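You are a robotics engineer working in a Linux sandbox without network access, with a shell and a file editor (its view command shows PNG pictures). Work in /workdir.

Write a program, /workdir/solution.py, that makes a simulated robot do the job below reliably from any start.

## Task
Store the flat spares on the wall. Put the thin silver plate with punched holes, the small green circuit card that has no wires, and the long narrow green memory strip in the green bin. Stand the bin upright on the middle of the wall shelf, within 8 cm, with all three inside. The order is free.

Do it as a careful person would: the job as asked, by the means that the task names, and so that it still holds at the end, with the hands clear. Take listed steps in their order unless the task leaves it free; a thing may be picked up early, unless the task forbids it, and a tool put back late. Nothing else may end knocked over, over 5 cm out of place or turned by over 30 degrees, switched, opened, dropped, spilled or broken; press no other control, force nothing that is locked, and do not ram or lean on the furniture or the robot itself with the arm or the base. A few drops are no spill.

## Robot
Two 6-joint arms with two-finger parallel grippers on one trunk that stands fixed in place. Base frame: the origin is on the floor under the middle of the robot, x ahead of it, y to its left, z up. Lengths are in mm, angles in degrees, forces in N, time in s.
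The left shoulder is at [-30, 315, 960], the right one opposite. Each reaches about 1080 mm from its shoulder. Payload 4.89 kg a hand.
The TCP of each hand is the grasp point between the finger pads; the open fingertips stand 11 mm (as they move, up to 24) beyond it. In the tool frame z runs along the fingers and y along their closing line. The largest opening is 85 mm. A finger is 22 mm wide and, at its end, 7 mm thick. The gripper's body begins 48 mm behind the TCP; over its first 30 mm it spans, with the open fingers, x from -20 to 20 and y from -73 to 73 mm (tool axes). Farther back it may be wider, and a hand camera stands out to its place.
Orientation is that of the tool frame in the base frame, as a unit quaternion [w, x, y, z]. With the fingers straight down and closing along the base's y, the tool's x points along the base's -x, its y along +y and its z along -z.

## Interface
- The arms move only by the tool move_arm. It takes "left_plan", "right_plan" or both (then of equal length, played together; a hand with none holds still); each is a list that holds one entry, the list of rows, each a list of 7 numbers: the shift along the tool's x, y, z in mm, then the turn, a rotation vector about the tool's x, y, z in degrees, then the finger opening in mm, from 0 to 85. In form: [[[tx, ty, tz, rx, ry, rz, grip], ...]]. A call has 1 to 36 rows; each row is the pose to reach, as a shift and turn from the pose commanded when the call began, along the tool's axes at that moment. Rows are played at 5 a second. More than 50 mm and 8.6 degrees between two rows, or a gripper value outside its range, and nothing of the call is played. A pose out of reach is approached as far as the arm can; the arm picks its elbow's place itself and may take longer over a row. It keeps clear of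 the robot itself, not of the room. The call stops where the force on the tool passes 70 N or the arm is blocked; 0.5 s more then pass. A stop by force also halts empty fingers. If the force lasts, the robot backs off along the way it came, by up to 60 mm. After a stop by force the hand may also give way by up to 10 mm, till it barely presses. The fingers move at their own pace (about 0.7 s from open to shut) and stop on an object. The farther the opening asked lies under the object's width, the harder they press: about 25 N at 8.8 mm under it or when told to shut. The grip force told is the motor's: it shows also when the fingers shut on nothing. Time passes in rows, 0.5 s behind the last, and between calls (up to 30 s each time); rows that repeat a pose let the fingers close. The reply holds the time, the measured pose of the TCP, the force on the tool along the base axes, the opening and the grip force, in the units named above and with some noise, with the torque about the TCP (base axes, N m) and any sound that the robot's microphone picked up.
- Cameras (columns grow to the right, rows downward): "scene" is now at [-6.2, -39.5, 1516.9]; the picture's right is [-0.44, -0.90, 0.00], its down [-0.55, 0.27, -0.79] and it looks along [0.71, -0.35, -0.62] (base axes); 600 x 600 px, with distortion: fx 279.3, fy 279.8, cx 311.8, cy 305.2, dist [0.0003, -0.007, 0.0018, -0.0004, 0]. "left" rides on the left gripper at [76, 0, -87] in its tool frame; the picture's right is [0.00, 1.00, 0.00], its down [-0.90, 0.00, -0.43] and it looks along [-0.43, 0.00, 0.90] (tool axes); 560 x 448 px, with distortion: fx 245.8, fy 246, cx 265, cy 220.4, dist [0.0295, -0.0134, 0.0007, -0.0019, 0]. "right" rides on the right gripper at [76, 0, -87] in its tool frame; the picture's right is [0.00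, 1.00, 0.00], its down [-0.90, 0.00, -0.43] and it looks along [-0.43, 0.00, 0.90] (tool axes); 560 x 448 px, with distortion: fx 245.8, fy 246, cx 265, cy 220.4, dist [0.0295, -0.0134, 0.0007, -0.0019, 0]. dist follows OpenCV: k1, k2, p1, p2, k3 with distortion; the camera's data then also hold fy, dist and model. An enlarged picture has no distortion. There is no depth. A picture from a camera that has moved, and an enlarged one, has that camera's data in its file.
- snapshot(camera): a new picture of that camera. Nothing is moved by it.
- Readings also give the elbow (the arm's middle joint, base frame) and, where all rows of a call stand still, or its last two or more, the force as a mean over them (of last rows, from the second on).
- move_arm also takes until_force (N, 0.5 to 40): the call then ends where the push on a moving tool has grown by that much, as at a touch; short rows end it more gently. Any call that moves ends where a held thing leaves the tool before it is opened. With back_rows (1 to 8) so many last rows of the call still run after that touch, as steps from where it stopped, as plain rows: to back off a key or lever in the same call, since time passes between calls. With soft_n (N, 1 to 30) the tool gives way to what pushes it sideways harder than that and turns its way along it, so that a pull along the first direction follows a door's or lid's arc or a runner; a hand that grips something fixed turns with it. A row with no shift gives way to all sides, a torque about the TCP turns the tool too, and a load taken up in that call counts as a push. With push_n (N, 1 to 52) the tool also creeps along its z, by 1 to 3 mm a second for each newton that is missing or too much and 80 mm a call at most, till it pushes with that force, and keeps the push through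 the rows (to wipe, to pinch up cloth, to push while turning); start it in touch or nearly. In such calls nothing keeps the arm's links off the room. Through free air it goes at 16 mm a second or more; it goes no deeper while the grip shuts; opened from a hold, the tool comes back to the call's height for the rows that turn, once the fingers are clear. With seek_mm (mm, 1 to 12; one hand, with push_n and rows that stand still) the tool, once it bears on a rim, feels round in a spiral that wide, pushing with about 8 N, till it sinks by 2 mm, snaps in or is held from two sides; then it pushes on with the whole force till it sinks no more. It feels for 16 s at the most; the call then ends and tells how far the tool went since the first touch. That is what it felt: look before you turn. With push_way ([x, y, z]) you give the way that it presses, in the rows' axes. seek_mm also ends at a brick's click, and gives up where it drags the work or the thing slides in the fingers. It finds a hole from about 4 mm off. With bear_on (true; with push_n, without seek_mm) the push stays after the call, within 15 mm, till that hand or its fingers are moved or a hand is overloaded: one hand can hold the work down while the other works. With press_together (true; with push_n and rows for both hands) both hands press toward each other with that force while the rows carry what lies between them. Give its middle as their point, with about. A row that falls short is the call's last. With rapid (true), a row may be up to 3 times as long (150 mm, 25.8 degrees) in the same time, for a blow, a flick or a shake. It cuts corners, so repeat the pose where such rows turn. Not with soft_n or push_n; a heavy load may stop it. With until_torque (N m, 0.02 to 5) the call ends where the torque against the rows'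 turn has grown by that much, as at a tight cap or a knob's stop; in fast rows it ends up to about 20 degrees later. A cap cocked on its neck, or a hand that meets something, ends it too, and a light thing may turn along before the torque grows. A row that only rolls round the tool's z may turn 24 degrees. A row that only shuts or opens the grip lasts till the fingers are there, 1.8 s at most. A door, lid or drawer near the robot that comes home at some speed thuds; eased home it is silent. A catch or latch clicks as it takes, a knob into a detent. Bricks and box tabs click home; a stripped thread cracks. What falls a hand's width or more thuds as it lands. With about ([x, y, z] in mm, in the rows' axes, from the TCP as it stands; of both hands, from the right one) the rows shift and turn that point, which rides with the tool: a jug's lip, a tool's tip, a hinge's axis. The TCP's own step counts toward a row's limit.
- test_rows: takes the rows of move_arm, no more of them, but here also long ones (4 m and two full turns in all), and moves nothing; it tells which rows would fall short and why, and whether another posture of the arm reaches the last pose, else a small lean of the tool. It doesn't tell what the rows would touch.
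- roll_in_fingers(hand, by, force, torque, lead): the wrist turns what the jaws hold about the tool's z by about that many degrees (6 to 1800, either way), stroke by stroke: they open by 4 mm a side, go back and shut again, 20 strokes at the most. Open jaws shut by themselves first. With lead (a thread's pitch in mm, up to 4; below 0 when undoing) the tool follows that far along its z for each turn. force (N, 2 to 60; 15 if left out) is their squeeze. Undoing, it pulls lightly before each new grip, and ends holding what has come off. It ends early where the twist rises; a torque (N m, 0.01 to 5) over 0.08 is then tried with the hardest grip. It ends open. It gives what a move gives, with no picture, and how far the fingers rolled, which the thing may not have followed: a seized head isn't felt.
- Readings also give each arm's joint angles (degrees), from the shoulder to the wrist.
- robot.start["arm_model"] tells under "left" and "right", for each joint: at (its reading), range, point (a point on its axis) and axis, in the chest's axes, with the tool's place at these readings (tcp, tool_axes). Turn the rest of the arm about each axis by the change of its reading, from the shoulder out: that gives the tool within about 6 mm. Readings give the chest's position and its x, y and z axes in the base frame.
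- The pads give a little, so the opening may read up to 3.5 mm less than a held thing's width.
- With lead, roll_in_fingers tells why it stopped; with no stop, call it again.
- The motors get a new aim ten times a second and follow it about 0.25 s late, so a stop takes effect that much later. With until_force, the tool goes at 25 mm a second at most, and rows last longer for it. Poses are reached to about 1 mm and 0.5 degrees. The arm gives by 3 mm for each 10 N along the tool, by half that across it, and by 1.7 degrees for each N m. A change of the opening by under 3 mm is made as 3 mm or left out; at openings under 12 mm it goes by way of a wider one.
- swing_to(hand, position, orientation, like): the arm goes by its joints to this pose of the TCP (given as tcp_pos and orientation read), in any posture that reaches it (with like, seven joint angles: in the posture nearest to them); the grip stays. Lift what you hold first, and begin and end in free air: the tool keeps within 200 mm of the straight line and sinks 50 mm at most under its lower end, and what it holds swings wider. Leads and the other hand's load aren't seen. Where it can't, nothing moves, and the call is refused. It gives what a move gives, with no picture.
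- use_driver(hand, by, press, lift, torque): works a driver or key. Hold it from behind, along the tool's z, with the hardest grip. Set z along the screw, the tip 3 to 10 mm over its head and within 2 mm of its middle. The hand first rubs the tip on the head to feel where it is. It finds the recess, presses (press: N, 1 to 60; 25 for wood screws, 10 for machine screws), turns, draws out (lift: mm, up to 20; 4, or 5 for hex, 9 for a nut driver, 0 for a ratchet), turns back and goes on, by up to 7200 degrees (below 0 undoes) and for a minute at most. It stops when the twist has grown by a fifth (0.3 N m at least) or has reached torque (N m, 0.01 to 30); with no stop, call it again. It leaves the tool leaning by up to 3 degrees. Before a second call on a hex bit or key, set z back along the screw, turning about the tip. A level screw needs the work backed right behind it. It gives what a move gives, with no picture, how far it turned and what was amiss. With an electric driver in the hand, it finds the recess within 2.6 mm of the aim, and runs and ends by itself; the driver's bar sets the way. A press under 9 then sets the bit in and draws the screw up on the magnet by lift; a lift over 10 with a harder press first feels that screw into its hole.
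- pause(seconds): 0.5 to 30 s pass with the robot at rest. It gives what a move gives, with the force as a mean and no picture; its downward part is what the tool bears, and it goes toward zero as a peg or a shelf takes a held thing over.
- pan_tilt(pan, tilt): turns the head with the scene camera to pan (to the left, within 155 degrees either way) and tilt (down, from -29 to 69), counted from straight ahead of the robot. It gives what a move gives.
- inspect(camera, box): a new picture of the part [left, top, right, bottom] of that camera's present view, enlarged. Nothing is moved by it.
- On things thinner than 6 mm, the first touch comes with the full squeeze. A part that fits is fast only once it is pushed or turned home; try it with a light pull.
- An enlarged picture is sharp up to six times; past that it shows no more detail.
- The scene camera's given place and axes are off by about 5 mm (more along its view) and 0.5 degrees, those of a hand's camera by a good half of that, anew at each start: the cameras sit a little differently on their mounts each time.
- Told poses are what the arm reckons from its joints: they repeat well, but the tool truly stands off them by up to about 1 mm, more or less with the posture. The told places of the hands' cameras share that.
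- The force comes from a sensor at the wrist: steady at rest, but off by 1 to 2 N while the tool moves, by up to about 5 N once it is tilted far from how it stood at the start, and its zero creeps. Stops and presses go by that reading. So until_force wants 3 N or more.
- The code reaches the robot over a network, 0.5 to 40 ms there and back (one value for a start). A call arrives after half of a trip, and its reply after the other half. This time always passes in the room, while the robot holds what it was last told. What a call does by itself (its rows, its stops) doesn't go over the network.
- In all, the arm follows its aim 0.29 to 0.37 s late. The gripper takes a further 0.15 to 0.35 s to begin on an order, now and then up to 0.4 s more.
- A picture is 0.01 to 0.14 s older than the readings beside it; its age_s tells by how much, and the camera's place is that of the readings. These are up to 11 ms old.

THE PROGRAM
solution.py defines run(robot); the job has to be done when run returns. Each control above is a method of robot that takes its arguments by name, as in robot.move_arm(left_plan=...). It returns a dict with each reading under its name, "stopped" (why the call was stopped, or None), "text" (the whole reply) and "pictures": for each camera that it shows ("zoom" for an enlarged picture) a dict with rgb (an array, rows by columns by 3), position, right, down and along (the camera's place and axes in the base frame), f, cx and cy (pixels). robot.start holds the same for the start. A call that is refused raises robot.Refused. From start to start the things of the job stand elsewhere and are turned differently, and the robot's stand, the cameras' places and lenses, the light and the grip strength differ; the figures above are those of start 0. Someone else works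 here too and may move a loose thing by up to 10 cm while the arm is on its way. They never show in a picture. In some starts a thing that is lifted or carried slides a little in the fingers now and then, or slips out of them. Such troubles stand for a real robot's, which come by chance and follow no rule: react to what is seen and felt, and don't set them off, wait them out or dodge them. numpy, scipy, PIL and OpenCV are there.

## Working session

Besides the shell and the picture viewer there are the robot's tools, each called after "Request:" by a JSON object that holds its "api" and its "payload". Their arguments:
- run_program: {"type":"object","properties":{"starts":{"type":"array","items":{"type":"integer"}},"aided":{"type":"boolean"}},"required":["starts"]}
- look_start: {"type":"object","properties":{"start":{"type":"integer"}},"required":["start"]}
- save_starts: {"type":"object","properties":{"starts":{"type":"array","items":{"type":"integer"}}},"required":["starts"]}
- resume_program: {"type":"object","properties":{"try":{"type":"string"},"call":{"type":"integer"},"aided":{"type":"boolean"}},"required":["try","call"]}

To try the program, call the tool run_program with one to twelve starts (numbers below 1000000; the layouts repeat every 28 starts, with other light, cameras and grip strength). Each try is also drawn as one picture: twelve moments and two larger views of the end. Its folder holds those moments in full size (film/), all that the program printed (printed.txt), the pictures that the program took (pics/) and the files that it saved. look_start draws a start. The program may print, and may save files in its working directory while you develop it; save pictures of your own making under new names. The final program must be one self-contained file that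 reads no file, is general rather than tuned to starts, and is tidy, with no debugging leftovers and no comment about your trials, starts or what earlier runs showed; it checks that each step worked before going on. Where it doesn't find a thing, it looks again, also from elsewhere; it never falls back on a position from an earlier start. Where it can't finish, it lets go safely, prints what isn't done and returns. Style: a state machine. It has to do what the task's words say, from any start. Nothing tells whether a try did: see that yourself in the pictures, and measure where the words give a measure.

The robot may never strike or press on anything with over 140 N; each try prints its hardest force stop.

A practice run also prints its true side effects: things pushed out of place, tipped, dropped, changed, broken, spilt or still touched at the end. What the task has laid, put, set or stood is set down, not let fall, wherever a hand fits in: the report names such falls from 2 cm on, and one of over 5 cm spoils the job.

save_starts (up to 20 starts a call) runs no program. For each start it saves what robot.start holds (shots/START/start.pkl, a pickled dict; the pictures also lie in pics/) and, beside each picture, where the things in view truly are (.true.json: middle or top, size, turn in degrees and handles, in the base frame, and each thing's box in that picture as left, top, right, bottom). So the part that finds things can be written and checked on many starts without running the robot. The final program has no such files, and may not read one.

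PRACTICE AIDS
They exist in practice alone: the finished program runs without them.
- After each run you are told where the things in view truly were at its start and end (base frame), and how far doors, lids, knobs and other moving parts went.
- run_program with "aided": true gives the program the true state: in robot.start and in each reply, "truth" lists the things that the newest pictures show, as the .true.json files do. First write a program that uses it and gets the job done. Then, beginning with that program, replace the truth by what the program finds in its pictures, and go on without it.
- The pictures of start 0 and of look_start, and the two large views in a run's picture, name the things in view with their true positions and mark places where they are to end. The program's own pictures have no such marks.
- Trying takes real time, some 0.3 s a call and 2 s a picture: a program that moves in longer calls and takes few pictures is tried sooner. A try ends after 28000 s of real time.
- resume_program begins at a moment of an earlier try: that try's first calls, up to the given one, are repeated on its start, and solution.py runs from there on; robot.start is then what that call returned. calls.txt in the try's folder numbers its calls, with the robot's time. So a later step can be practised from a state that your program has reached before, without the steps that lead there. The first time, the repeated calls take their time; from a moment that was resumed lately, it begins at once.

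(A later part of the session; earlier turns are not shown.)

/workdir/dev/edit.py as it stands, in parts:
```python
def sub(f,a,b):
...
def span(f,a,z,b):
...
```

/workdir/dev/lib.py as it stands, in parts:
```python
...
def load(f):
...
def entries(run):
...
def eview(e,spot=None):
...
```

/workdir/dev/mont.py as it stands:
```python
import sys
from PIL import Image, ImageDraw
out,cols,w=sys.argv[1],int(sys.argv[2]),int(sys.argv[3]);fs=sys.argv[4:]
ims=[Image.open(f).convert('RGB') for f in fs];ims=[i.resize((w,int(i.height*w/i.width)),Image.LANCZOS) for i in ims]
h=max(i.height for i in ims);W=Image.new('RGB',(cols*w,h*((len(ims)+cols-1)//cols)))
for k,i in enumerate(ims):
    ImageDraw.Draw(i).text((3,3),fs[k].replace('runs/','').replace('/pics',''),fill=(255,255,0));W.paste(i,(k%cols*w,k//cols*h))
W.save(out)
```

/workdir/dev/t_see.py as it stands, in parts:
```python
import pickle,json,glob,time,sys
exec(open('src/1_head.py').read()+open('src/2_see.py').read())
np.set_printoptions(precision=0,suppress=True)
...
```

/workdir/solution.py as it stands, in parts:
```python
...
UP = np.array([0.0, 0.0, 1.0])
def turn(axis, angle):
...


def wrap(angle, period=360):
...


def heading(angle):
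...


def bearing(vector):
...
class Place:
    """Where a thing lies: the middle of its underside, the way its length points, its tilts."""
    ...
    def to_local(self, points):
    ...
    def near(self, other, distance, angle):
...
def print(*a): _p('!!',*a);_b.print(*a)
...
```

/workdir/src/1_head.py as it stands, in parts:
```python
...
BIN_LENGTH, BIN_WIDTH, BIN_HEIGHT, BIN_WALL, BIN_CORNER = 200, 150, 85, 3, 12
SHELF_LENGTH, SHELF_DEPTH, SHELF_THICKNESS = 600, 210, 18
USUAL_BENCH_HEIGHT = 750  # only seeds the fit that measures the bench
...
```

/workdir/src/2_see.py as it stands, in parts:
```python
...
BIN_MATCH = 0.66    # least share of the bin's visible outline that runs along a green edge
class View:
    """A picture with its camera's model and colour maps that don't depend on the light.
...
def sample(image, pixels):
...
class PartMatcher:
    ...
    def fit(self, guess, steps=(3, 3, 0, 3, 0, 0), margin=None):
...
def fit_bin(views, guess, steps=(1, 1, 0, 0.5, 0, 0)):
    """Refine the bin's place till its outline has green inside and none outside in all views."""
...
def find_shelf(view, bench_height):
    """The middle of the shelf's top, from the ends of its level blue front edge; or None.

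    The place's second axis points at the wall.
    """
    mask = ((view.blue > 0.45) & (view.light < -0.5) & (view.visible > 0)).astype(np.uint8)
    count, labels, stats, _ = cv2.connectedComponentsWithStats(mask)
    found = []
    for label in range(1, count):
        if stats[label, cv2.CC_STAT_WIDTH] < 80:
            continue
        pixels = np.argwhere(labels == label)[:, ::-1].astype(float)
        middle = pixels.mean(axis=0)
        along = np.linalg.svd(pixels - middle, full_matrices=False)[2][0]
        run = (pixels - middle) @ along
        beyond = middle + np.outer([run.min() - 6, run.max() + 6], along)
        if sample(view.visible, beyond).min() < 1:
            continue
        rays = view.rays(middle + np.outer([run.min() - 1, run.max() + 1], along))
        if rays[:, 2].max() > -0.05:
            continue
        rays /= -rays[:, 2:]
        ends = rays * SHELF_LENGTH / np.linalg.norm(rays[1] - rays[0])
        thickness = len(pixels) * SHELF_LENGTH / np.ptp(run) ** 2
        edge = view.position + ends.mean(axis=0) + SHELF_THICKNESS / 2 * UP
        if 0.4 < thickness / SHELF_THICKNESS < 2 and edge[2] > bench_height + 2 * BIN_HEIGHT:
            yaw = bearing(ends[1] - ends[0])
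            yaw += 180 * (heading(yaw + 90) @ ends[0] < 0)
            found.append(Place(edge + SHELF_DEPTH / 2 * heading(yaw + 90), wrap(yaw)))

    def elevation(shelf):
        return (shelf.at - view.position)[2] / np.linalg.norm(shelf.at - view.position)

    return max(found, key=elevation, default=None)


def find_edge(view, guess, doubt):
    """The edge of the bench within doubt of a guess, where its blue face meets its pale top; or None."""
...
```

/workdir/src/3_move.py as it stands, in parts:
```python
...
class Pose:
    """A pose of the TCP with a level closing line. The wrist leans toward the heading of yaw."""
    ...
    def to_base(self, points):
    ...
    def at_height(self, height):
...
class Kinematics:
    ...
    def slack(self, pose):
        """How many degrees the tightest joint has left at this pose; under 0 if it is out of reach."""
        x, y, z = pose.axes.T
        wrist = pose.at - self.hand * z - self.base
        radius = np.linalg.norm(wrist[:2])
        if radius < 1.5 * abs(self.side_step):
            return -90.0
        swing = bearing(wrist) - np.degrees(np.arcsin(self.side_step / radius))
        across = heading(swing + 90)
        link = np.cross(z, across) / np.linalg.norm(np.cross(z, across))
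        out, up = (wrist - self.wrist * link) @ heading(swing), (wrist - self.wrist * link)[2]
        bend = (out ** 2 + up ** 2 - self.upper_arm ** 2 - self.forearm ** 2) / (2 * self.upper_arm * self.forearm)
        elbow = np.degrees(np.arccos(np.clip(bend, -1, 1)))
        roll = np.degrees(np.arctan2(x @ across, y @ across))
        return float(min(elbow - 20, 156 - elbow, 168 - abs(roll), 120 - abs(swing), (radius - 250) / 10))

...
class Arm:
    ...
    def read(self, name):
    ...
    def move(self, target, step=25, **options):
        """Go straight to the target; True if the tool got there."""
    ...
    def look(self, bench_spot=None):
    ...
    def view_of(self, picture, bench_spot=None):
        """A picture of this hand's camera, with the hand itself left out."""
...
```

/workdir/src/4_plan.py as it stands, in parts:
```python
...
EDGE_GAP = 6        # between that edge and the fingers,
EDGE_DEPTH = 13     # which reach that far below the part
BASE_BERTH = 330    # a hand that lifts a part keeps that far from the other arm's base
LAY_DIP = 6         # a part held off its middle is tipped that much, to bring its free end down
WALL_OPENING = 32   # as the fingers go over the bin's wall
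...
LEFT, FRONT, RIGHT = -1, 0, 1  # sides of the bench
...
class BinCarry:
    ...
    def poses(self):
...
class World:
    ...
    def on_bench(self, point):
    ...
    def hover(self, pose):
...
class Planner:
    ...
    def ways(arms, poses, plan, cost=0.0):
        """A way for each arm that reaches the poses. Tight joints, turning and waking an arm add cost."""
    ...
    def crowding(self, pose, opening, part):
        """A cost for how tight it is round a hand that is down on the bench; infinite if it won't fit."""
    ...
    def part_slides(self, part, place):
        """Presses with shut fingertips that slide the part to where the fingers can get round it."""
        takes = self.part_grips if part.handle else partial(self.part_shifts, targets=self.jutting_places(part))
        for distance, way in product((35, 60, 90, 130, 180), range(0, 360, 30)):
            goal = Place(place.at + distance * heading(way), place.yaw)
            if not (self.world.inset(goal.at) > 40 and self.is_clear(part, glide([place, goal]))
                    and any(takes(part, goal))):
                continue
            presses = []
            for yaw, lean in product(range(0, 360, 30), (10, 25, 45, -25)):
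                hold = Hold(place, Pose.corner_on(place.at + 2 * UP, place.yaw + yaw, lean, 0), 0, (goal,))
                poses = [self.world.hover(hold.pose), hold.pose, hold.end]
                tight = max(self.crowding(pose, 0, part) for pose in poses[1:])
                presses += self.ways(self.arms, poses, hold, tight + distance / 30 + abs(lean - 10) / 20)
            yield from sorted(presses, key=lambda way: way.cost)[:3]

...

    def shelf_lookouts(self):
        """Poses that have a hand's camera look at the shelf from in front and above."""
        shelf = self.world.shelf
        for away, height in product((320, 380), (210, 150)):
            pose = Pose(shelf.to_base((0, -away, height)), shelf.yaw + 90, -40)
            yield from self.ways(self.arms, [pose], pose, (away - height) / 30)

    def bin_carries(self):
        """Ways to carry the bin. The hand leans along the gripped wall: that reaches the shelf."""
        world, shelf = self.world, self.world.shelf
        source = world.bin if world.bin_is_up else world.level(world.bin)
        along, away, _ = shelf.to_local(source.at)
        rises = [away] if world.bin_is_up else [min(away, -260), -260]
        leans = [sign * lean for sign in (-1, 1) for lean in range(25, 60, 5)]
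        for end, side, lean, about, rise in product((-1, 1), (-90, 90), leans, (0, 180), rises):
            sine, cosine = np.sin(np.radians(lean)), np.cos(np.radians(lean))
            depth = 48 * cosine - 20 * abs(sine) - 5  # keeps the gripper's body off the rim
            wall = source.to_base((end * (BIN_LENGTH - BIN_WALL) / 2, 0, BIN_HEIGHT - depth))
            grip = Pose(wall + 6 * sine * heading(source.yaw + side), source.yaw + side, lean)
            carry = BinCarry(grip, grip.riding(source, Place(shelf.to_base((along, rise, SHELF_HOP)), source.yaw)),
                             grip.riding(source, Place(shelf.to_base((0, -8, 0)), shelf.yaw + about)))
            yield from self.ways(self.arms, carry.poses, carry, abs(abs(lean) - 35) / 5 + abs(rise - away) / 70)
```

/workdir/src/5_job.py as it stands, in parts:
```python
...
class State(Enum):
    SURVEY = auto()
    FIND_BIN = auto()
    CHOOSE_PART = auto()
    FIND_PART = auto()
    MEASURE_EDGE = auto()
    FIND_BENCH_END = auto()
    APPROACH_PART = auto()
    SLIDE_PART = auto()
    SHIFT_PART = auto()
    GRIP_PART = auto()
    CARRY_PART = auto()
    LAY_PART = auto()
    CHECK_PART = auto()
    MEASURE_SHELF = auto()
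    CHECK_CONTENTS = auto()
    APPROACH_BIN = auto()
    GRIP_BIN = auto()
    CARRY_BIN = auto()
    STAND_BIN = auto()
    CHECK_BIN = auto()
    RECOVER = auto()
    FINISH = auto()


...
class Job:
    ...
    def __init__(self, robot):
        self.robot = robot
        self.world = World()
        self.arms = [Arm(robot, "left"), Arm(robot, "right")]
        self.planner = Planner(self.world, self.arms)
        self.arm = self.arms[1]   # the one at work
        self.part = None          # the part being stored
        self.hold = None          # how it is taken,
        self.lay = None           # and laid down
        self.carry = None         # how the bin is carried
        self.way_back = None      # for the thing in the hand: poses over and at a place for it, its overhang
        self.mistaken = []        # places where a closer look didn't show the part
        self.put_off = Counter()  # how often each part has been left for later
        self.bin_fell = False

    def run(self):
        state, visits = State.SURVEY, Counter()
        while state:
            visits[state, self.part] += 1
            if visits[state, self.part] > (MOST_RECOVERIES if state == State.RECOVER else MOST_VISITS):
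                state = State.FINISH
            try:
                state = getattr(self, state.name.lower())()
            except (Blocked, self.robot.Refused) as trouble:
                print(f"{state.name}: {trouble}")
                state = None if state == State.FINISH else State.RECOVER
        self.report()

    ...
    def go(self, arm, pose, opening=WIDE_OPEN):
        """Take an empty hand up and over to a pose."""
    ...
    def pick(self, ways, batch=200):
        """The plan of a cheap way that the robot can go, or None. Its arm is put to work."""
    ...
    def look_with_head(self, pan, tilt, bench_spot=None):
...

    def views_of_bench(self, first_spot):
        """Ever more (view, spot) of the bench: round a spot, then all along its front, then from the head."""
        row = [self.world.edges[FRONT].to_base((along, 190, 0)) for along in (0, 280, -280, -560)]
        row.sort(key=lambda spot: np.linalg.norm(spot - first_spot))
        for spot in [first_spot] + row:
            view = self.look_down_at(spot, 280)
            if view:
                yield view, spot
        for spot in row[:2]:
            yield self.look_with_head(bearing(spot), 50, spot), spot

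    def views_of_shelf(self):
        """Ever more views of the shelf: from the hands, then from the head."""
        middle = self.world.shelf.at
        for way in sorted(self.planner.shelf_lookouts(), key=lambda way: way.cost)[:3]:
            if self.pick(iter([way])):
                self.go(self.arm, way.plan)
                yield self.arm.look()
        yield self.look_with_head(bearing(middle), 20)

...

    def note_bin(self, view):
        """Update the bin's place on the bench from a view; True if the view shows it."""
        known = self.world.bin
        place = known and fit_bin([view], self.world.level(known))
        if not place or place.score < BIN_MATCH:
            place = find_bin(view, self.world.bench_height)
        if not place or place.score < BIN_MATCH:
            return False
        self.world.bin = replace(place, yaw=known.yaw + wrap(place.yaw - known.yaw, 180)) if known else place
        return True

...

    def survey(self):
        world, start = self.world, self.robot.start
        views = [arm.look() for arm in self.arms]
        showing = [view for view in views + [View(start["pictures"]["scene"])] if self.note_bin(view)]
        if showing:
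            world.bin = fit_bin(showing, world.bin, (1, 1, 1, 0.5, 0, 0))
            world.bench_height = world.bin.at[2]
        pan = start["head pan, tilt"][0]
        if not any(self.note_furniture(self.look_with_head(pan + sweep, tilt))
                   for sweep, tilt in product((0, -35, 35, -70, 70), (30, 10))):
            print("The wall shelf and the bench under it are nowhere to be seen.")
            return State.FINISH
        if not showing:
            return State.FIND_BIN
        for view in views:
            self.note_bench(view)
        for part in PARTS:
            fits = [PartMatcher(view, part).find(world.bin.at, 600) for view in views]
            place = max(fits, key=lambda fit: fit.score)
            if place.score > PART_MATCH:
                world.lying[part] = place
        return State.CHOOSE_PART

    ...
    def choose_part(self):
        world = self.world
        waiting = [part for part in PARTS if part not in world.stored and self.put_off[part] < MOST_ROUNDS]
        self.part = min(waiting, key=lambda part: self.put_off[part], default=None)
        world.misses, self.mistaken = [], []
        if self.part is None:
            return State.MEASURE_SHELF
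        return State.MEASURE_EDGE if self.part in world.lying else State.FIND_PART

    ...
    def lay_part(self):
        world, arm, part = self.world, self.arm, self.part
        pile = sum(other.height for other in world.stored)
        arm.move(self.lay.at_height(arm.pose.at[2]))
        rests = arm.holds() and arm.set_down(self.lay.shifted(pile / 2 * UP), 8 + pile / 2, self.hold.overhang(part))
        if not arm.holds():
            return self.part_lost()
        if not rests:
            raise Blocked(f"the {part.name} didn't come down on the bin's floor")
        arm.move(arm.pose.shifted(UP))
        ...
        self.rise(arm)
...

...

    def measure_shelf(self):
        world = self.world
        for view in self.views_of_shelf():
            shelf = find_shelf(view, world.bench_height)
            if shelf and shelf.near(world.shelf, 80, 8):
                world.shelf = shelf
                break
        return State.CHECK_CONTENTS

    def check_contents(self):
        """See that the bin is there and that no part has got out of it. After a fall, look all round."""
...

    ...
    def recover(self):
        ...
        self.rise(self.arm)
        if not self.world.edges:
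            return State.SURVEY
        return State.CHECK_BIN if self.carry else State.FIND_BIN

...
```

```bash
cd /workdir && cat > /tmp/e.py <<'E'
exec(open('/workdir/dev/edit.py').read())
S='2_see.py';M='3_move.py';P='4_plan.py';J='5_job.py'
sub(S,'''    The place's second axis points at the wall.
    """
    mask = ((view.blue > 0.45) & (view.light < -0.5) & (view.visible > 0)).astype(np.uint8)
    count, labels, stats, _ = cv2.connectedComponentsWithStats(mask)
''','''    The place's second axis points at the wall; its score is the edge's length in pixels.
    """
    mask = ((view.blue > 0.35) & (view.light < -0.5) & (view.visible > 0)).astype(np.uint8)
    wall = (view.blue < 0.2) * (view.light > -0.8) * view.visible
    count, labels, stats, _ = cv2.connectedComponentsWithStats(cv2.dilate(mask, np.ones((3, 5))))
    labels *= mask
''')
sub(S,'''        beyond = middle + np.outer([run.min() - 6, run.max() + 6], along)
        if sample(view.visible, beyond).min() < 1:
            continue
        rays = view.rays(middle + np.outer([run.min() - 1, run.max() + 1], along))
''','''        beyond = middle + np.outer(np.r_[run.min() - np.arange(4, 9), run.max() + np.arange(4, 9)], along)
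        if sample(wall, beyond).min() < 0.5:  # an end is hidden or out of the picture
            continue
        rays = view.rays(middle + np.outer([run.min() - 0.5, run.max() + 0.5], along))
''')
sub(S,"heading(yaw + 90), wrap(yaw)))","heading(yaw + 90), wrap(yaw), score=np.ptp(run)))")
sub(M,"min(elbow - 20, 156 - elbow,","min(elbow - 15, 158 - elbow,")
span(P,"    def shelf_lookouts(","    def bin_carries",'''    def wall_lookouts(self, arm, spot):
        """Poses high up near the arm's base that have its camera look toward a spot on the wall."""
        base = arm.kinematics.base
        yaw = bearing(spot - base)
        for radius in (450, 500):
            pose = Pose(base + radius * heading(yaw) + 460 * UP, yaw, -40)
            yield from self.ways([arm], [pose], pose, radius / 10)

''')
sub(P,"EDGE_DEPTH = 13 ","EDGE_DEPTH = 19 ")
sub(P,"LAY_DIP = 6 ","LAY_DIP = 8 ")
sub(P,"poses = [self.world.hover(hold.pose), hold.pose, hold.end]\n                tight = max(self.crowding(pose, 0, part) for pose in poses[1:])","poses = [self.world.hover(hold.pose), hold.pose, hold.end, self.world.hover(hold.end)]\n                tight = max(self.crowding(pose, 0, part) for pose in poses[1:3])")
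sub(J,"    SURVEY = auto()\n","    FIND_SHELF = auto()\n    SURVEY = auto()\n")
sub(J,"    MEASURE_SHELF = auto()\n","")
sub(J,"State.SURVEY, Counter()","State.FIND_SHELF, Counter()")
sub(J,"return State.MEASURE_SHELF","return State.CHECK_CONTENTS")
span(J,"    def measure_shelf(","    def check_contents","")
sub(J,"        self.arm = self.arms[1] ","        self.first_views = [arm.view_of(robot.start[\"pictures\"][arm.side]) for arm in self.arms]\n        self.arm = self.arms[1] ")
span(J,"    def views_of_shelf(","    def note_bin",'')
sub(J,"    def views_of_bench(",'''    def look_at_wall(self, arm, spot):
        """A view toward a spot on the wall from that arm's raised hand; with no arm, from the head."""
        if arm is None:
            return self.look_with_head(bearing(spot), 25)
        pose = self.pick(self.planner.wall_lookouts(arm, spot))
        if pose is None:
            return None
        self.go(arm, pose)
        return arm.look()

    def nearest_first(self, spot):
        return sorted(self.arms, key=lambda arm: np.linalg.norm(arm.kinematics.base - spot))

    def views_of_bench(''')
span(J,"    def survey(","        if not showing:",'''    def find_shelf(self):
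        """Look toward the wall till two cameras agree on where the shelf is."""
        spot, sightings = 1000 * heading(self.robot.start["head pan, tilt"][0]), {}
        for sweep, arm in product((0, 0, -30, 30, -60, 60), (None, *self.nearest_first(spot))):
            view = self.look_at_wall(arm, turn("z", sweep) @ spot)
            shelf = view and find_shelf(view, self.world.bench_height)
            if shelf:
                sightings[arm], spot = shelf, shelf.at
                alike = [other for other in sightings.values() if other.near(shelf, 70, 6)]
                if len(alike) > 1:
                    self.world.shelf = max(alike, key=lambda place: place.score)
                    return State.SURVEY
        print("The wall shelf is nowhere to be seen.")
        return State.FINISH

    def survey(self):
        """Get rough places of the bench's front edge, the bin and the parts."""
        world, shelf, views = self.world, self.world.shelf, self.first_views
        showing = [view for view in views + [View(self.robot.start["pictures"]["scene"])] if self.note_bin(view)]
        if showing:
            world.bin = fit_bin(showing, world.bin, (1, 1, 1, 0.5, 0, 0))
            world.bench_height = world.bin.at[2]
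        guess = Place(world.on_bench(shelf.to_base(shelf.to_local(np.zeros(3)) * (0, 0.6, 0))), shelf.yaw)
        for sweep in (0, 30, -30):
            front = find_edge(self.look_with_head(bearing(guess.at) + sweep, 40, guess.at), guess, 300)
            if front:
                world.edges[FRONT] = front
                break
        else:
            print("The bench under the shelf is nowhere to be seen.")
            return State.FINISH
''')
sub(J,'''        for view in self.views_of_shelf():
            fits = [fit_bin([view], Place(shelf.to_base((along, 0, 0)), shelf.yaw)) for along in (0, -120, 120)]
            place = max(fits, key=lambda fit: fit.score)
            if place.score > BIN_MATCH:
''','''        guesses = [Place(shelf.to_base((along, 0, 0)), shelf.yaw) for along in (0, -120, 120)]
        for arm in (*self.nearest_first(shelf.at), None):
            view = self.look_at_wall(arm, shelf.at)
            place = view and max((fit_bin([view], guess) for guess in guesses), key=lambda fit: fit.score)
            if place and place.score > BIN_MATCH:
''')
sub(J,'''        if not self.world.edges:
            return State.SURVEY''','''        if not self.world.edges:
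            return State.FIND_SHELF''')
E
python3 /tmp/e.py && ./build.sh final && python3 dev/lint.py solution.py; ./build.sh; cat > /tmp/a.py <<'E'
exec(open('/workdir/dev/lib.py').read())
for s in [*range(46),52,53]:
    T={t['name']:t for t in json.load(open(f'/workdir/shots/{s}/pics/000_scene.true.json'))['things']}
    t=T.get('parts shelf');p=find_shelf(View(load(f'/workdir/shots/{s}/pics/000_scene')),750)
    if p: print(s,t and (p.at-t['top']).round(),round(p.score),end=' | ')
print()
for run in glob.glob('/workdir/runs/01[35]_*'):
    t=json.load(open(run+'/log.json'))[0]['truth'].get('parts shelf')
    for e in entries(run):
        p=find_shelf(eview(e),750)
        if p: print(e['file'][14:],e['state'],(p.at-t['top']).round(),round(p.score))
E
python3 /tmp/a.py
```

```text
1544 solution.py
long []
1609 solution.py
1 [-6. 11.  0.] 215 | 2 [19. 10.  2.] 189 | 4 [11.  0. -2.] 198 | 5 [11.  5. -0.] 190 | 8 [ 13. -14.  -4.] 151 | 9 [ 8. -4. -4.] 180 | 12 [ 8. -7. -2.] 251 | 13 [ 4. 11. -0.] 247 | 14 [ 6.  3. 15.] 209 | 15 [ 6. -2. -1.] 208 | 16 [8. 1. 2.] 194 | 18 [13. -9. -9.] 197 | 20 [  4.   6. -12.] 230 | 21 [  4. -10.  -5.] 187 | 22 [15.  6. -3.] 213 | 25 [12.  2. -5.] 213 | 26 [ 21.   1. -13.] 197 | 27 [22. -1. -1.] 214 | 28 [ 19. -11.  -5.] 168 | 29 [14.  3. -6.] 212 | 30 None 200 | 31 [ 14.   6. -11.] 192 | 32 [16. -4. -1.] 226 | 33 [12.  2. -2.] 187 | 35 [14.  6.  2.] 189 | 37 [10.  8.  9.] 189 | 38 [ 6. -3. -4.] 231 | 39 [ 14. -13.  -7.] 183 | 40 [ 6. -2. -6.] 212 | 41 [ 16.   0. -10.] 228 | 42 None 244 | 43 [11.  0. -1.] 219 | 44 [  7.   8. -10.] 196 | 45 [12.  2. -6.] 217 | 53 [ 9. -7.  1.] 235 | 
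015_start0/pics/007_scene survey  [-331.  166.   19.] 120
013_start16/pics/005_scene survey  [10.  3. -1.] 187
015_start2/pics/007_scene survey  [18. 10.  2.] 180
015_start1/pics/007_scene survey  [-5. 10. -3.] 203
015_start1/pics/167_right measure_shelf  [ 8.  2. -5.] 363
015_start1/pics/189_right check_bin  [ 7.  3. -4.] 375
013_start2/pics/005_scene survey  [18. 10.  2.] 180
013_start2/pics/079_right measure_shelf  [ 4. -3. -2.] 389
013_start2/pics/100_scene check_bin  [17. 10.  3.] 177
015_start16/pics/007_scene survey  [ 9.  3. -1.] 187
015_start16/pics/247_right measure_shelf  [7. 0. 0.] 376
015_start16/pics/266_right check_bin  [ 8.  0. -0.] 375
```

```bash
cd /workdir && cat > /tmp/e.py <<'E'
exec(open('/workdir/dev/edit.py').read())
S='2_see.py';M='3_move.py';P='4_plan.py';J='5_job.py'
sub(S,'''        along = np.linalg.svd(pixels - middle, full_matrices=False)[2][0]
''','''        along, across = np.linalg.svd(pixels - middle, full_matrices=False)[2]
''')
sub(S,"thickness = len(pixels) * SHELF_LENGTH / np.ptp(run) ** 2","thickness = np.ptp(pixels @ across) * SHELF_LENGTH / np.ptp(run)")
sub(S,"if 0.4 < thickness / SHELF_THICKNESS < 2 and","if 0.5 < thickness / SHELF_THICKNESS < 3 and")
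sub(S,"[run.min() - 0.5, run.max() + 0.5]","[run.min() - 1, run.max() + 1]")
sub('1_head.py',"600, 210, 18","600, 200, 18")
sub(P,"shelf.to_base((0, -8, 0))","shelf.to_base((0, -5, 0))")
sub(J,'''        arm.move(self.lay.at_height(arm.pose.at[2]))
''','''        arm.move(self.lay.at_height(arm.pose.at[2]))
''')
E
python3 /tmp/e.py && ./build.sh; python3 /tmp/a.py | tail -12
```

```text
1609 solution.py
1 [-15.  12.   2.] 215 | 2 [10. 11.  3.] 189 | 4 [ 2.  1. -1.] 198 | 5 [2. 6. 1.] 190 | 8 [ 4. -6. -1.] 151 | 9 [ 0.  3. -3.] 180 | 12 [-0. -6. -0.] 251 | 13 [-4. 11.  1.] 247 | 14 [-2.  3. 16.] 209 | 15 [-3. -1.  1.] 208 | 16 [-1.  2.  3.] 194 | 18 [ 5. -9. -7.] 197 | 20 [ -4.   6. -11.] 230 | 21 [ -5. -10.  -3.] 187 | 22 [ 6.  6. -1.] 213 | 25 [ 3.  3. -3.] 213 | 26 [ 12.   1. -11.] 197 | 27 [14. -1.  0.] 214 | 28 [10. -4. -3.] 168 | 29 [ 5.  4. -4.] 212 | 30 None 200 | 31 [  5.   6. -10.] 192 | 32 [ 8. -4.  0.] 226 | 33 [ 3.  3. -1.] 187 | 35 [4. 7. 3.] 189 | 37 [ 2. 15. 10.] 189 | 38 [-3. -3. -3.] 231 | 39 [ 6. -6. -5.] 183 | 40 [-2. -2. -4.] 212 | 41 [ 7.  1. -9.] 228 | 42 None 244 | 43 [2. 0. 0.] 219 | 44 [-2.  9. -8.] 196 | 45 [ 3.  2. -4.] 217 | 53 [ 1. -6.  3.] 235 | 
013_start16/pics/005_scene survey  [0. 4. 1.] 187
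015_start2/pics/007_scene survey  [ 9. 11.  4.] 180
015_start1/pics/007_scene survey  [-14.  10.  -1.] 203
015_start1/pics/167_right measure_shelf  [ 2.  2. -5.] 363
015_start1/pics/189_right check_bin  [ 1.  3. -4.] 375
013_start2/pics/005_scene survey  [ 9. 11.  4.] 180
013_start2/pics/079_right measure_shelf  [-2. -3. -1.] 389
013_start2/pics/100_scene check_bin  [ 8. 10.  5.] 177
015_start16/pics/007_scene survey  [0. 3. 1.] 187
015_start16/pics/247_right measure_shelf  [1. 0. 1.] 376
015_start16/pics/266_right check_bin  [2. 0. 1.] 375
```

Request:
{"api": "run_program", "payload": {"starts": [0,2,5,8,10,11,13,15], "aided": true}}

```text
start 0: the program ran to its end; ended at 309 s after 149 calls; force stops 0; side effects: none; picture: runs/016_start0/film.png
truly, at the start (base frame, mm): port plate middle [827.0, -63.0, 761.0], turned -88.0 degrees; board bin middle [608.0, -353.0, 802.0], turned -45.0 degrees; scrap card middle [275.0, -555.0, 766.0], turned -130.0 degrees; memory module middle [376.0, -738.0, 761.0], turned 41.0 degrees; parts shelf top [934.0, -693.0, 1198.0], turned -135.0 degrees
truly, at the end (base frame, mm): port plate middle [937.0, -690.0, 1203.0], turned 134.0 degrees; board bin middle [931.0, -691.0, 1240.0], turned -45.0 degrees; scrap card middle [944.0, -680.0, 1214.0], turned -136.0 degrees; memory module middle [922.0, -700.0, 1206.0], turned 44.0 degrees
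truly, parts that move: supply rocker switch turns from -11 (shut) to 11 (open) degrees: -11 at the start, -11 to -11 on the way, -11 at the end; supply fan wheel turns from 0 (shut) to 360 (open) degrees: 0 at the start, 0 to 0 on the way, 0 at the end; scrap scale tare button slides from 0 (shut) to 2 (open) mm: -0 at the start, -0 to -0 on the way, -0 at the end
The circuit card slipped out of the fingers.
Done: all three spares are in the bin on the shelf.
findS surv chooP measE apprP shifP apprP apprP shifP apprP gripP carrP layP checP chooP measE apprP shifP apprP gripP carrP layP checP chooP measE apprP slidP apprP gripP carrP checP findP measE apprP gripP carrP layP checP chooP checC apprB gripB carrB stanB checB fini

start 2: the program ran to its end; ended at 324 s after 190 calls; force stops 0; side effects: none; picture: runs/016_start2/film.png
truly, at the start (base frame, mm): port plate middle [406.0, 2.0, 761.0], turned -120.0 degrees; board bin middle [380.0, -220.0, 802.0], turned 0.0 degrees; scrap card middle [454.0, -533.0, 766.0], turned -139.0 degrees; memory module middle [406.0, -666.0, 761.0], turned -13.0 degrees; parts shelf top [850.0, -230.0, 1198.0], turned -90.0 degrees
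truly, at the end (base frame, mm): port plate middle [849.0, -232.0, 1203.0], turned 1.0 degrees; board bin middle [847.0, -233.0, 1240.0], turned 1.0 degrees; scrap card middle [842.0, -198.0, 1214.0], turned 90.0 degrees; memory module middle [850.0, -242.0, 1206.0], turned -88.0 degrees
truly, parts that move: supply rocker switch turns from -11 (shut) to 11 (open) degrees: -11 at the start, -11 to -11 on the way, -11 at the end; ctrl key slides from 0 (shut) to 4 (open) mm: -0 at the start, -0 to -0 on the way, -0 at the end; caps key slides from 0 (shut) to 4 (open) mm: -0 at the start, -0 to -0 on the way, -0 at the end; compact computer power key slides from 0 (shut) to 3 (open) mm: -0 at the start, -0 to -0 on the way, -0 at the end
The circuit card slipped out of the fingers.
Done: all three spares are in the bin on the shelf.
findS surv chooP measE apprP shifP apprP gripP carrP layP checP chooP measE findE apprP shifP apprP shifP apprP shifP apprP gripP carrP layP checP chooP measE apprP gripP carrP checP findP measE apprP gripP carrP layP checP chooP checC apprB gripB carrB stanB checB fini

start 5: the program ran to its end; ended at 270 s after 134 calls; force stops 0; side effects: none; picture: runs/016_start5/film.png
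truly, at the start (base frame, mm): port plate middle [375.0, 209.0, 761.0], turned 153.0 degrees; board bin middle [430.0, -170.0, 802.0], turned 0.0 degrees; scrap card middle [357.0, -352.0, 766.0], turned -141.0 degrees; memory module middle [335.0, -494.0, 761.0], turned -1.0 degrees; parts shelf top [900.0, -180.0, 1198.0], turned -90.0 degrees
truly, at the end (base frame, mm): port plate middle [887.0, -190.0, 1203.0], turned -1.0 degrees; board bin middle [889.0, -185.0, 1240.0], turned -1.0 degrees; scrap card middle [889.0, -152.0, 1214.0], turned -91.0 degrees; memory module middle [893.0, -194.0, 1206.0], turned -92.0 degrees
truly, parts that move: supply rocker switch turns from -11 (shut) to 11 (open) degrees: -11 at the start, -11 to -11 on the way, -11 at the end; scrap scale tare button slides from 0 (shut) to 2 (open) mm: -0 at the start, -0 to -0 on the way, -0 at the end; supply fan wheel turns from 0 (shut) to 360 (open) degrees: 0 at the start, 0 to 0 on the way, 0 at the end; ctrl key slides from 0 (shut) to 4 (open) mm: -0 at the start, -0 to -0 on the way, -0 at the end; shift key slides from 0 (shut) to 4 (open) mm: -0 at the start, -0 to -0 on the way, -0 at the end; caps key slides from 0 (shut) to 4 (open) mm: -0 at the start, -0 to -0 on the way, -0 at the end; sys key slides from 0 (shut) to 4 (open) mm: -0 at the start, -0 to -0 on the way, -0 at the end; tab key slides from 0 (shut) to 4 (open) mm: -0 at the start, -0 to -0 on the way, -0 at the end
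FINISH: the right hand didn't get through
Done: all three spares are in the bin on the shelf.
findS surv chooP measE apprP shifP apprP gripP carrP layP checP chooP measE findE apprP shifP apprP shifP apprP gripP carrP layP checP chooP measE apprP gripP carrP layP checP chooP checC apprB gripB carrB stanB checB fini

start 8: the program ran to its end; ended at 52 s after 38 calls; force stops 0; side effects: none; picture: runs/016_start8/film.png
truly, at the start (base frame, mm): port plate middle [860.0, -181.0, 761.0], turned 142.0 degrees; board bin middle [608.0, -353.0, 802.0], turned -45.0 degrees; scrap card middle [385.0, -445.0, 766.0], turned -7.0 degrees; memory module middle [254.0, -623.0, 761.0], turned -46.0 degrees; parts shelf top [934.0, -693.0, 1198.0], turned -135.0 degrees
truly, at the end (base frame, mm): port plate middle [860.0, -181.0, 761.0], turned 142.0 degrees; board bin middle [608.0, -353.0, 802.0], turned -45.0 degrees; scrap card middle [385.0, -445.0, 766.0], turned -7.0 degrees; memory module middle [254.0, -623.0, 761.0], turned -46.0 degrees
The wall shelf is nowhere to be seen.
Not done: the silver plate wasn't seen in the bin; the memory strip wasn't seen in the bin; the circuit card wasn't seen in the bin; the bin doesn't stand on the middle of the shelf
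findS fini

start 10: the program ran to its end; ended at 243 s after 111 calls; force stops 0; side effects: none; picture: runs/016_start10/film.png
truly, at the start (base frame, mm): port plate middle [426.0, 142.0, 761.0], turned -38.0 degrees; board bin middle [430.0, -170.0, 802.0], turned 0.0 degrees; scrap card middle [332.0, -596.0, 766.0], turned 18.0 degrees; memory module middle [329.0, -466.0, 761.0], turned -57.0 degrees; parts shelf top [900.0, -180.0, 1198.0], turned -90.0 degrees
truly, at the end (base frame, mm): port plate middle [885.0, -181.0, 1203.0], turned -1.0 degrees; board bin middle [886.0, -182.0, 1240.0], turned 0.0 degrees; scrap card middle [885.0, -145.0, 1214.0], turned 89.0 degrees; memory module middle [886.0, -192.0, 1206.0], turned 90.0 degrees
truly, parts that move: supply rocker switch turns from -11 (shut) to 11 (open) degrees: -11 at the start, -11 to -11 on the way, -11 at the end
FINISH: the right hand didn't get through
Done: all three spares are in the bin on the shelf.
findS surv chooP measE apprP shifP apprP gripP carrP layP checP chooP measE apprP shifP apprP gripP carrP layP checP chooP measE apprP gripP carrP layP checP chooP checC apprB gripB carrB stanB checB fini

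start 11: the program ran to its end; ended at 314 s after 154 calls; force stops 0; side effects: none; picture: runs/016_start11/film.png
truly, at the start (base frame, mm): port plate middle [849.0, -128.0, 761.0], turned 118.0 degrees; board bin middle [608.0, -353.0, 802.0], turned -45.0 degrees; scrap card middle [417.0, -662.0, 766.0], turned -128.0 degrees; memory module middle [314.0, -498.0, 761.0], turned -91.0 degrees; parts shelf top [934.0, -693.0, 1198.0], turned -135.0 degrees
truly, at the end (base frame, mm): port plate middle [934.0, -694.0, 1203.0], turned -45.0 degrees; board bin middle [931.0, -694.0, 1240.0], turned -45.0 degrees; scrap card middle [947.0, -684.0, 1214.0], turned -136.0 degrees; memory module middle [926.0, -703.0, 1206.0], turned 44.0 degrees
truly, parts that move: supply rocker switch turns from -11 (shut) to 11 (open) degrees: -11 at the start, -11 to -11 on the way, -11 at the end; supply fan wheel turns from 0 (shut) to 360 (open) degrees: 0 at the start, 0 to 0 on the way, 0 at the end
The circuit card slipped out of the fingers.
The circuit card slipped out of the fingers.
Done: all three spares are in the bin on the shelf.
findS surv chooP measE apprP shifP apprP gripP carrP layP checP chooP measE apprP shifP apprP shifP apprP gripP carrP layP checP chooP measE apprP gripP carrP checP findP measE apprP gripP carrP checP findP measE apprP gripP carrP layP checP chooP checC apprB gripB carrB stanB checB fini

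start 13: the program ran to its end; ended at 283 s after 131 calls; force stops 0; side effects: none; picture: runs/016_start13/film.png
truly, at the start (base frame, mm): port plate middle [349.0, 171.0, 761.0], turned -138.0 degrees; board bin middle [380.0, -120.0, 802.0], turned 0.0 degrees; scrap card middle [389.0, -461.0, 766.0], turned 56.0 degrees; memory module middle [277.0, -315.0, 761.0], turned -104.0 degrees; parts shelf top [850.0, -130.0, 1198.0], turned -90.0 degrees
truly, at the end (base frame, mm): port plate middle [837.0, -127.0, 1203.0], turned -1.0 degrees; board bin middle [836.0, -129.0, 1240.0], turned 0.0 degrees; scrap card middle [833.0, -93.0, 1214.0], turned 87.0 degrees; memory module middle [834.0, -140.0, 1206.0], turned 90.0 degrees
truly, parts that move: supply rocker switch turns from -11 (shut) to 11 (open) degrees: -11 at the start, -11 to -11 on the way, -11 at the end; ctrl key slides from 0 (shut) to 4 (open) mm: -0 at the start, -0 to -0 on the way, -0 at the end; shift key slides from 0 (shut) to 4 (open) mm: -0 at the start, -0 to -0 on the way, -0 at the end; caps key slides from 0 (shut) to 4 (open) mm: -0 at the start, -0 to -0 on the way, -0 at the end; sys key slides from 0 (shut) to 4 (open) mm: -0 at the start, -0 to -0 on the way, -0 at the end; tab key slides from 0 (shut) to 4 (open) mm: -0 at the start, -0 to -0 on the way, -0 at the end; tick key slides from 0 (shut) to 4 (open) mm: -0 at the start, -0 to -0 on the way, -0 at the end; compact computer power key slides from 0 (shut) to 3 (open) mm: -0 at the start, -0 to -0 on the way, -0 at the end
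FINISH: the right hand didn't get through
Done: all three spares are in the bin on the shelf.
findS surv chooP measE apprP shifP apprP gripP carrP layP checP chooP measE findE apprP slidP apprP shifP apprP gripP carrP layP checP chooP measE apprP gripP carrP layP checP chooP checC apprB gripB carrB stanB checB fini

start 15: the program ran to its end; ended at 575 s after 373 calls; force stops 0; side effects: none; picture: runs/016_start15/film.png
truly, at the start (base frame, mm): port plate middle [349.0, 222.0, 761.0], turned 129.0 degrees; board bin middle [380.0, -120.0, 802.0], turned 0.0 degrees; scrap card middle [386.0, -539.0, 766.0], turned -15.0 degrees; memory module middle [309.0, -260.0, 761.0], turned -3.0 degrees; parts shelf top [850.0, -130.0, 1198.0], turned -90.0 degrees
truly, at the end (base frame, mm): port plate middle [850.0, -124.0, 1203.0], turned 179.0 degrees; board bin middle [846.0, -131.0, 1240.0], turned -1.0 degrees; scrap card middle [386.0, -539.0, 766.0], turned -15.0 degrees; memory module middle [309.0, -260.0, 761.0], turned -3.0 degrees
truly, parts that move: supply rocker switch turns from -11 (shut) to 11 (open) degrees: -11 at the start, -11 to -11 on the way, -11 at the end; supply fan wheel turns from 0 (shut) to 360 (open) degrees: 0 at the start, 0 to 0 on the way, 0 at the end; scrap scale tare button slides from 0 (shut) to 2 (open) mm: -0 at the start, -0 to -0 on the way, -0 at the end; grey switchboard switch turns from -11 (shut) to 11 (open) degrees: -11 at the start, -11 to -11 on the way, -11 at the end
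The memory strip lies where no hand gets at it.
The circuit card is nowhere to be seen.
The memory strip is nowhere to be seen.
The circuit card is nowhere to be seen.
The memory strip is nowhere to be seen.
FIND_PART: the left hand didn't get through
The circuit card is nowhere to be seen.
FINISH: the right hand didn't get through
Not done: the memory strip wasn't seen in the bin; the circuit card wasn't seen in the bin
findS surv chooP measE apprP shifP apprP gripP carrP layP checP chooP measE findE apprP chooP measE apprP findP chooP measE findE apprP findP chooP findP measE apprP findP measE apprP findP measE apprP findP measE apprP findP measE apprP findP chooP findP chooP findP measE apprP findP reco findB chooP findP measE apprP findP measE apprP findP measE apprP findP measE apprP findP measE apprP findP chooP checC apprB gripB carrB stanB checB fini
```

```bash
cd /workdir && for s in 0 2 5 8 10 11 13 15; do echo "-- $s"; grep -h "  find_shelf" runs/016_start$s/trace.txt | cut -c1-110| head -5; done; head -24 runs/016_start8/trace.txt | cut -c1-200; tail -4 runs/016_start5/trace.txt | cut -c1-250; python3 dev/mont.py /tmp/m.png 4 450 $(ls runs/016_start8/pics/*.png | sed -n 4,11p)
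```

```text
-- 0
    find_shelf  [935.9, -699.3, 1213.6] yaw -136.0 score 152.06 ERR [1.9, -6.3, 15.6] -1.0 tilt None
    find_shelf  [933.8, -695.3, 1194.7] yaw -135.2 score 246.65 ERR [-0.2, -2.3, -3.3] -0.2 tilt None
-- 2
    find_shelf  [861.2, -219.9, 1201.0] yaw -88.6 score 178.05 ERR [11.2, 10.1, 3.0] 1.4 tilt None
    find_shelf  [848.7, -232.9, 1196.7] yaw -89.7 score 328.95 ERR [-1.3, -2.9, -1.3] 0.3 tilt None
-- 5
    find_shelf  [901.8, -176.8, 1200.5] yaw -88.9 score 174.26 ERR [1.8, 3.2, 2.5] 1.1 tilt None
    find_shelf  [897.7, -185.1, 1202.8] yaw -90.4 score 322.22 ERR [-2.3, -5.1, 4.8] -0.4 tilt None
-- 8
    find_shelf  none
    find_shelf  [940.0, -692.2, 1197.2] yaw -134.7 score 280.56 ERR [6.0, 0.8, -0.8] 0.3 tilt None
    find_shelf  none
    find_shelf  [939.6, -693.9, 1197.0] yaw -134.8 score 245.70 ERR [5.6, -0.9, -1.0] 0.2 tilt None
    find_shelf  none
-- 10
    find_shelf  [900.5, -179.4, 1194.0] yaw -89.6 score 188.25 ERR [0.5, 0.6, -4.0] 0.4 tilt None
    find_shelf  [893.0, -181.8, 1205.3] yaw -90.1 score 324.87 ERR [-7.0, -1.8, 7.3] -0.1 tilt None
-- 11
    find_shelf  [941.3, -707.6, 1200.9] yaw -134.5 score 147.57 ERR [7.3, -14.6, 2.9] 0.5 tilt None
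    find_shelf  [934.8, -697.7, 1196.8] yaw -135.0 score 246.91 ERR [0.8, -4.7, -1.2] -0.0 tilt None
-- 13
    find_shelf  [847.5, -116.1, 1195.9] yaw -90.9 score 231.77 ERR [-2.5, 13.9, -2.1] -0.9 tilt None
    find_shelf  [843.2, -130.2, 1201.4] yaw -90.2 score 344.93 ERR [-6.8, -0.2, 3.4] -0.2 tilt None
-- 15
    find_shelf  [847.1, -128.4, 1198.0] yaw -90.5 score 194.74 ERR [-2.9, 1.6, -0.0] -0.5 tilt None
    find_shelf  [849.8, -130.7, 1198.5] yaw -90.9 score 337.44 ERR [-0.2, -0.7, 0.5] -0.9 tilt None
== find_shelf  cpu 0
     1 t5.1 l n22 [219.9, 696.5, 1360.5] F[0.1, -0.6, 0.4] w85.2/0.2
     2 t7.7 r n10 [219.9, -697.3, 1360.1] F[0.2, 0.1, -0.2] w85.2/0.1
     3 pan_tilt #0
     4 snapshot #1
    find_shelf  none
     6 t11.6 r n11 [505.2, -471.1, 1421.7] F[0.6, 1.1, -1.7] w85.2/0.0
     7 snapshot #2
    find_shelf  [940.0, -692.2, 1197.2] yaw -134.7 score 280.56 ERR [6.0, 0.8, -0.8] 0.3 tilt None
     8 t14.5 r n11 [219.9, -696.8, 1359.4] F[0.1, 0.4, -0.4] w85.2/0.0
     9 pan_tilt #2
     10 snapshot #3
    find_shelf  none
     12 t18.0 r n9 [490.2, -552.8, 1420.1] F[0.0, 2.7, -0.9] w85.2/0.1
     13 snapshot #4
    find_shelf  [939.6, -693.9, 1197.0] yaw -134.8 score 245.70 ERR [5.6, -0.9, -1.0] 0.2 tilt None
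     14 t20.4 r n9 [219.9, -697.6, 1359.5] F[-0.3, 0.5, -0.7] w85.2/0.0
     15 pan_tilt #4
     16 snapshot #5
    find_shelf  none
     18 t23.7 r n6 [298.5, -801.9, 1419.9] F[0.8, 3.3, 0.0] w85.2/0.1
     19 snapshot #6
    find_shelf  none
     20 t25.5 r n6 [219.8, -697.8, 1359.4] F[-0.4, 1.2, -0.2] w85.2/0.0
    fit_bin  [890.5, -190.4, 1202.8] yaw -89.8 score 0.96 ERR [1.5, -5.4, 4.8] 1.2 tilt 0
== finish  cpu 19
!! FINISH: the right hand didn't get through
!! Done: all three spares are in the bin on the shelf.
```

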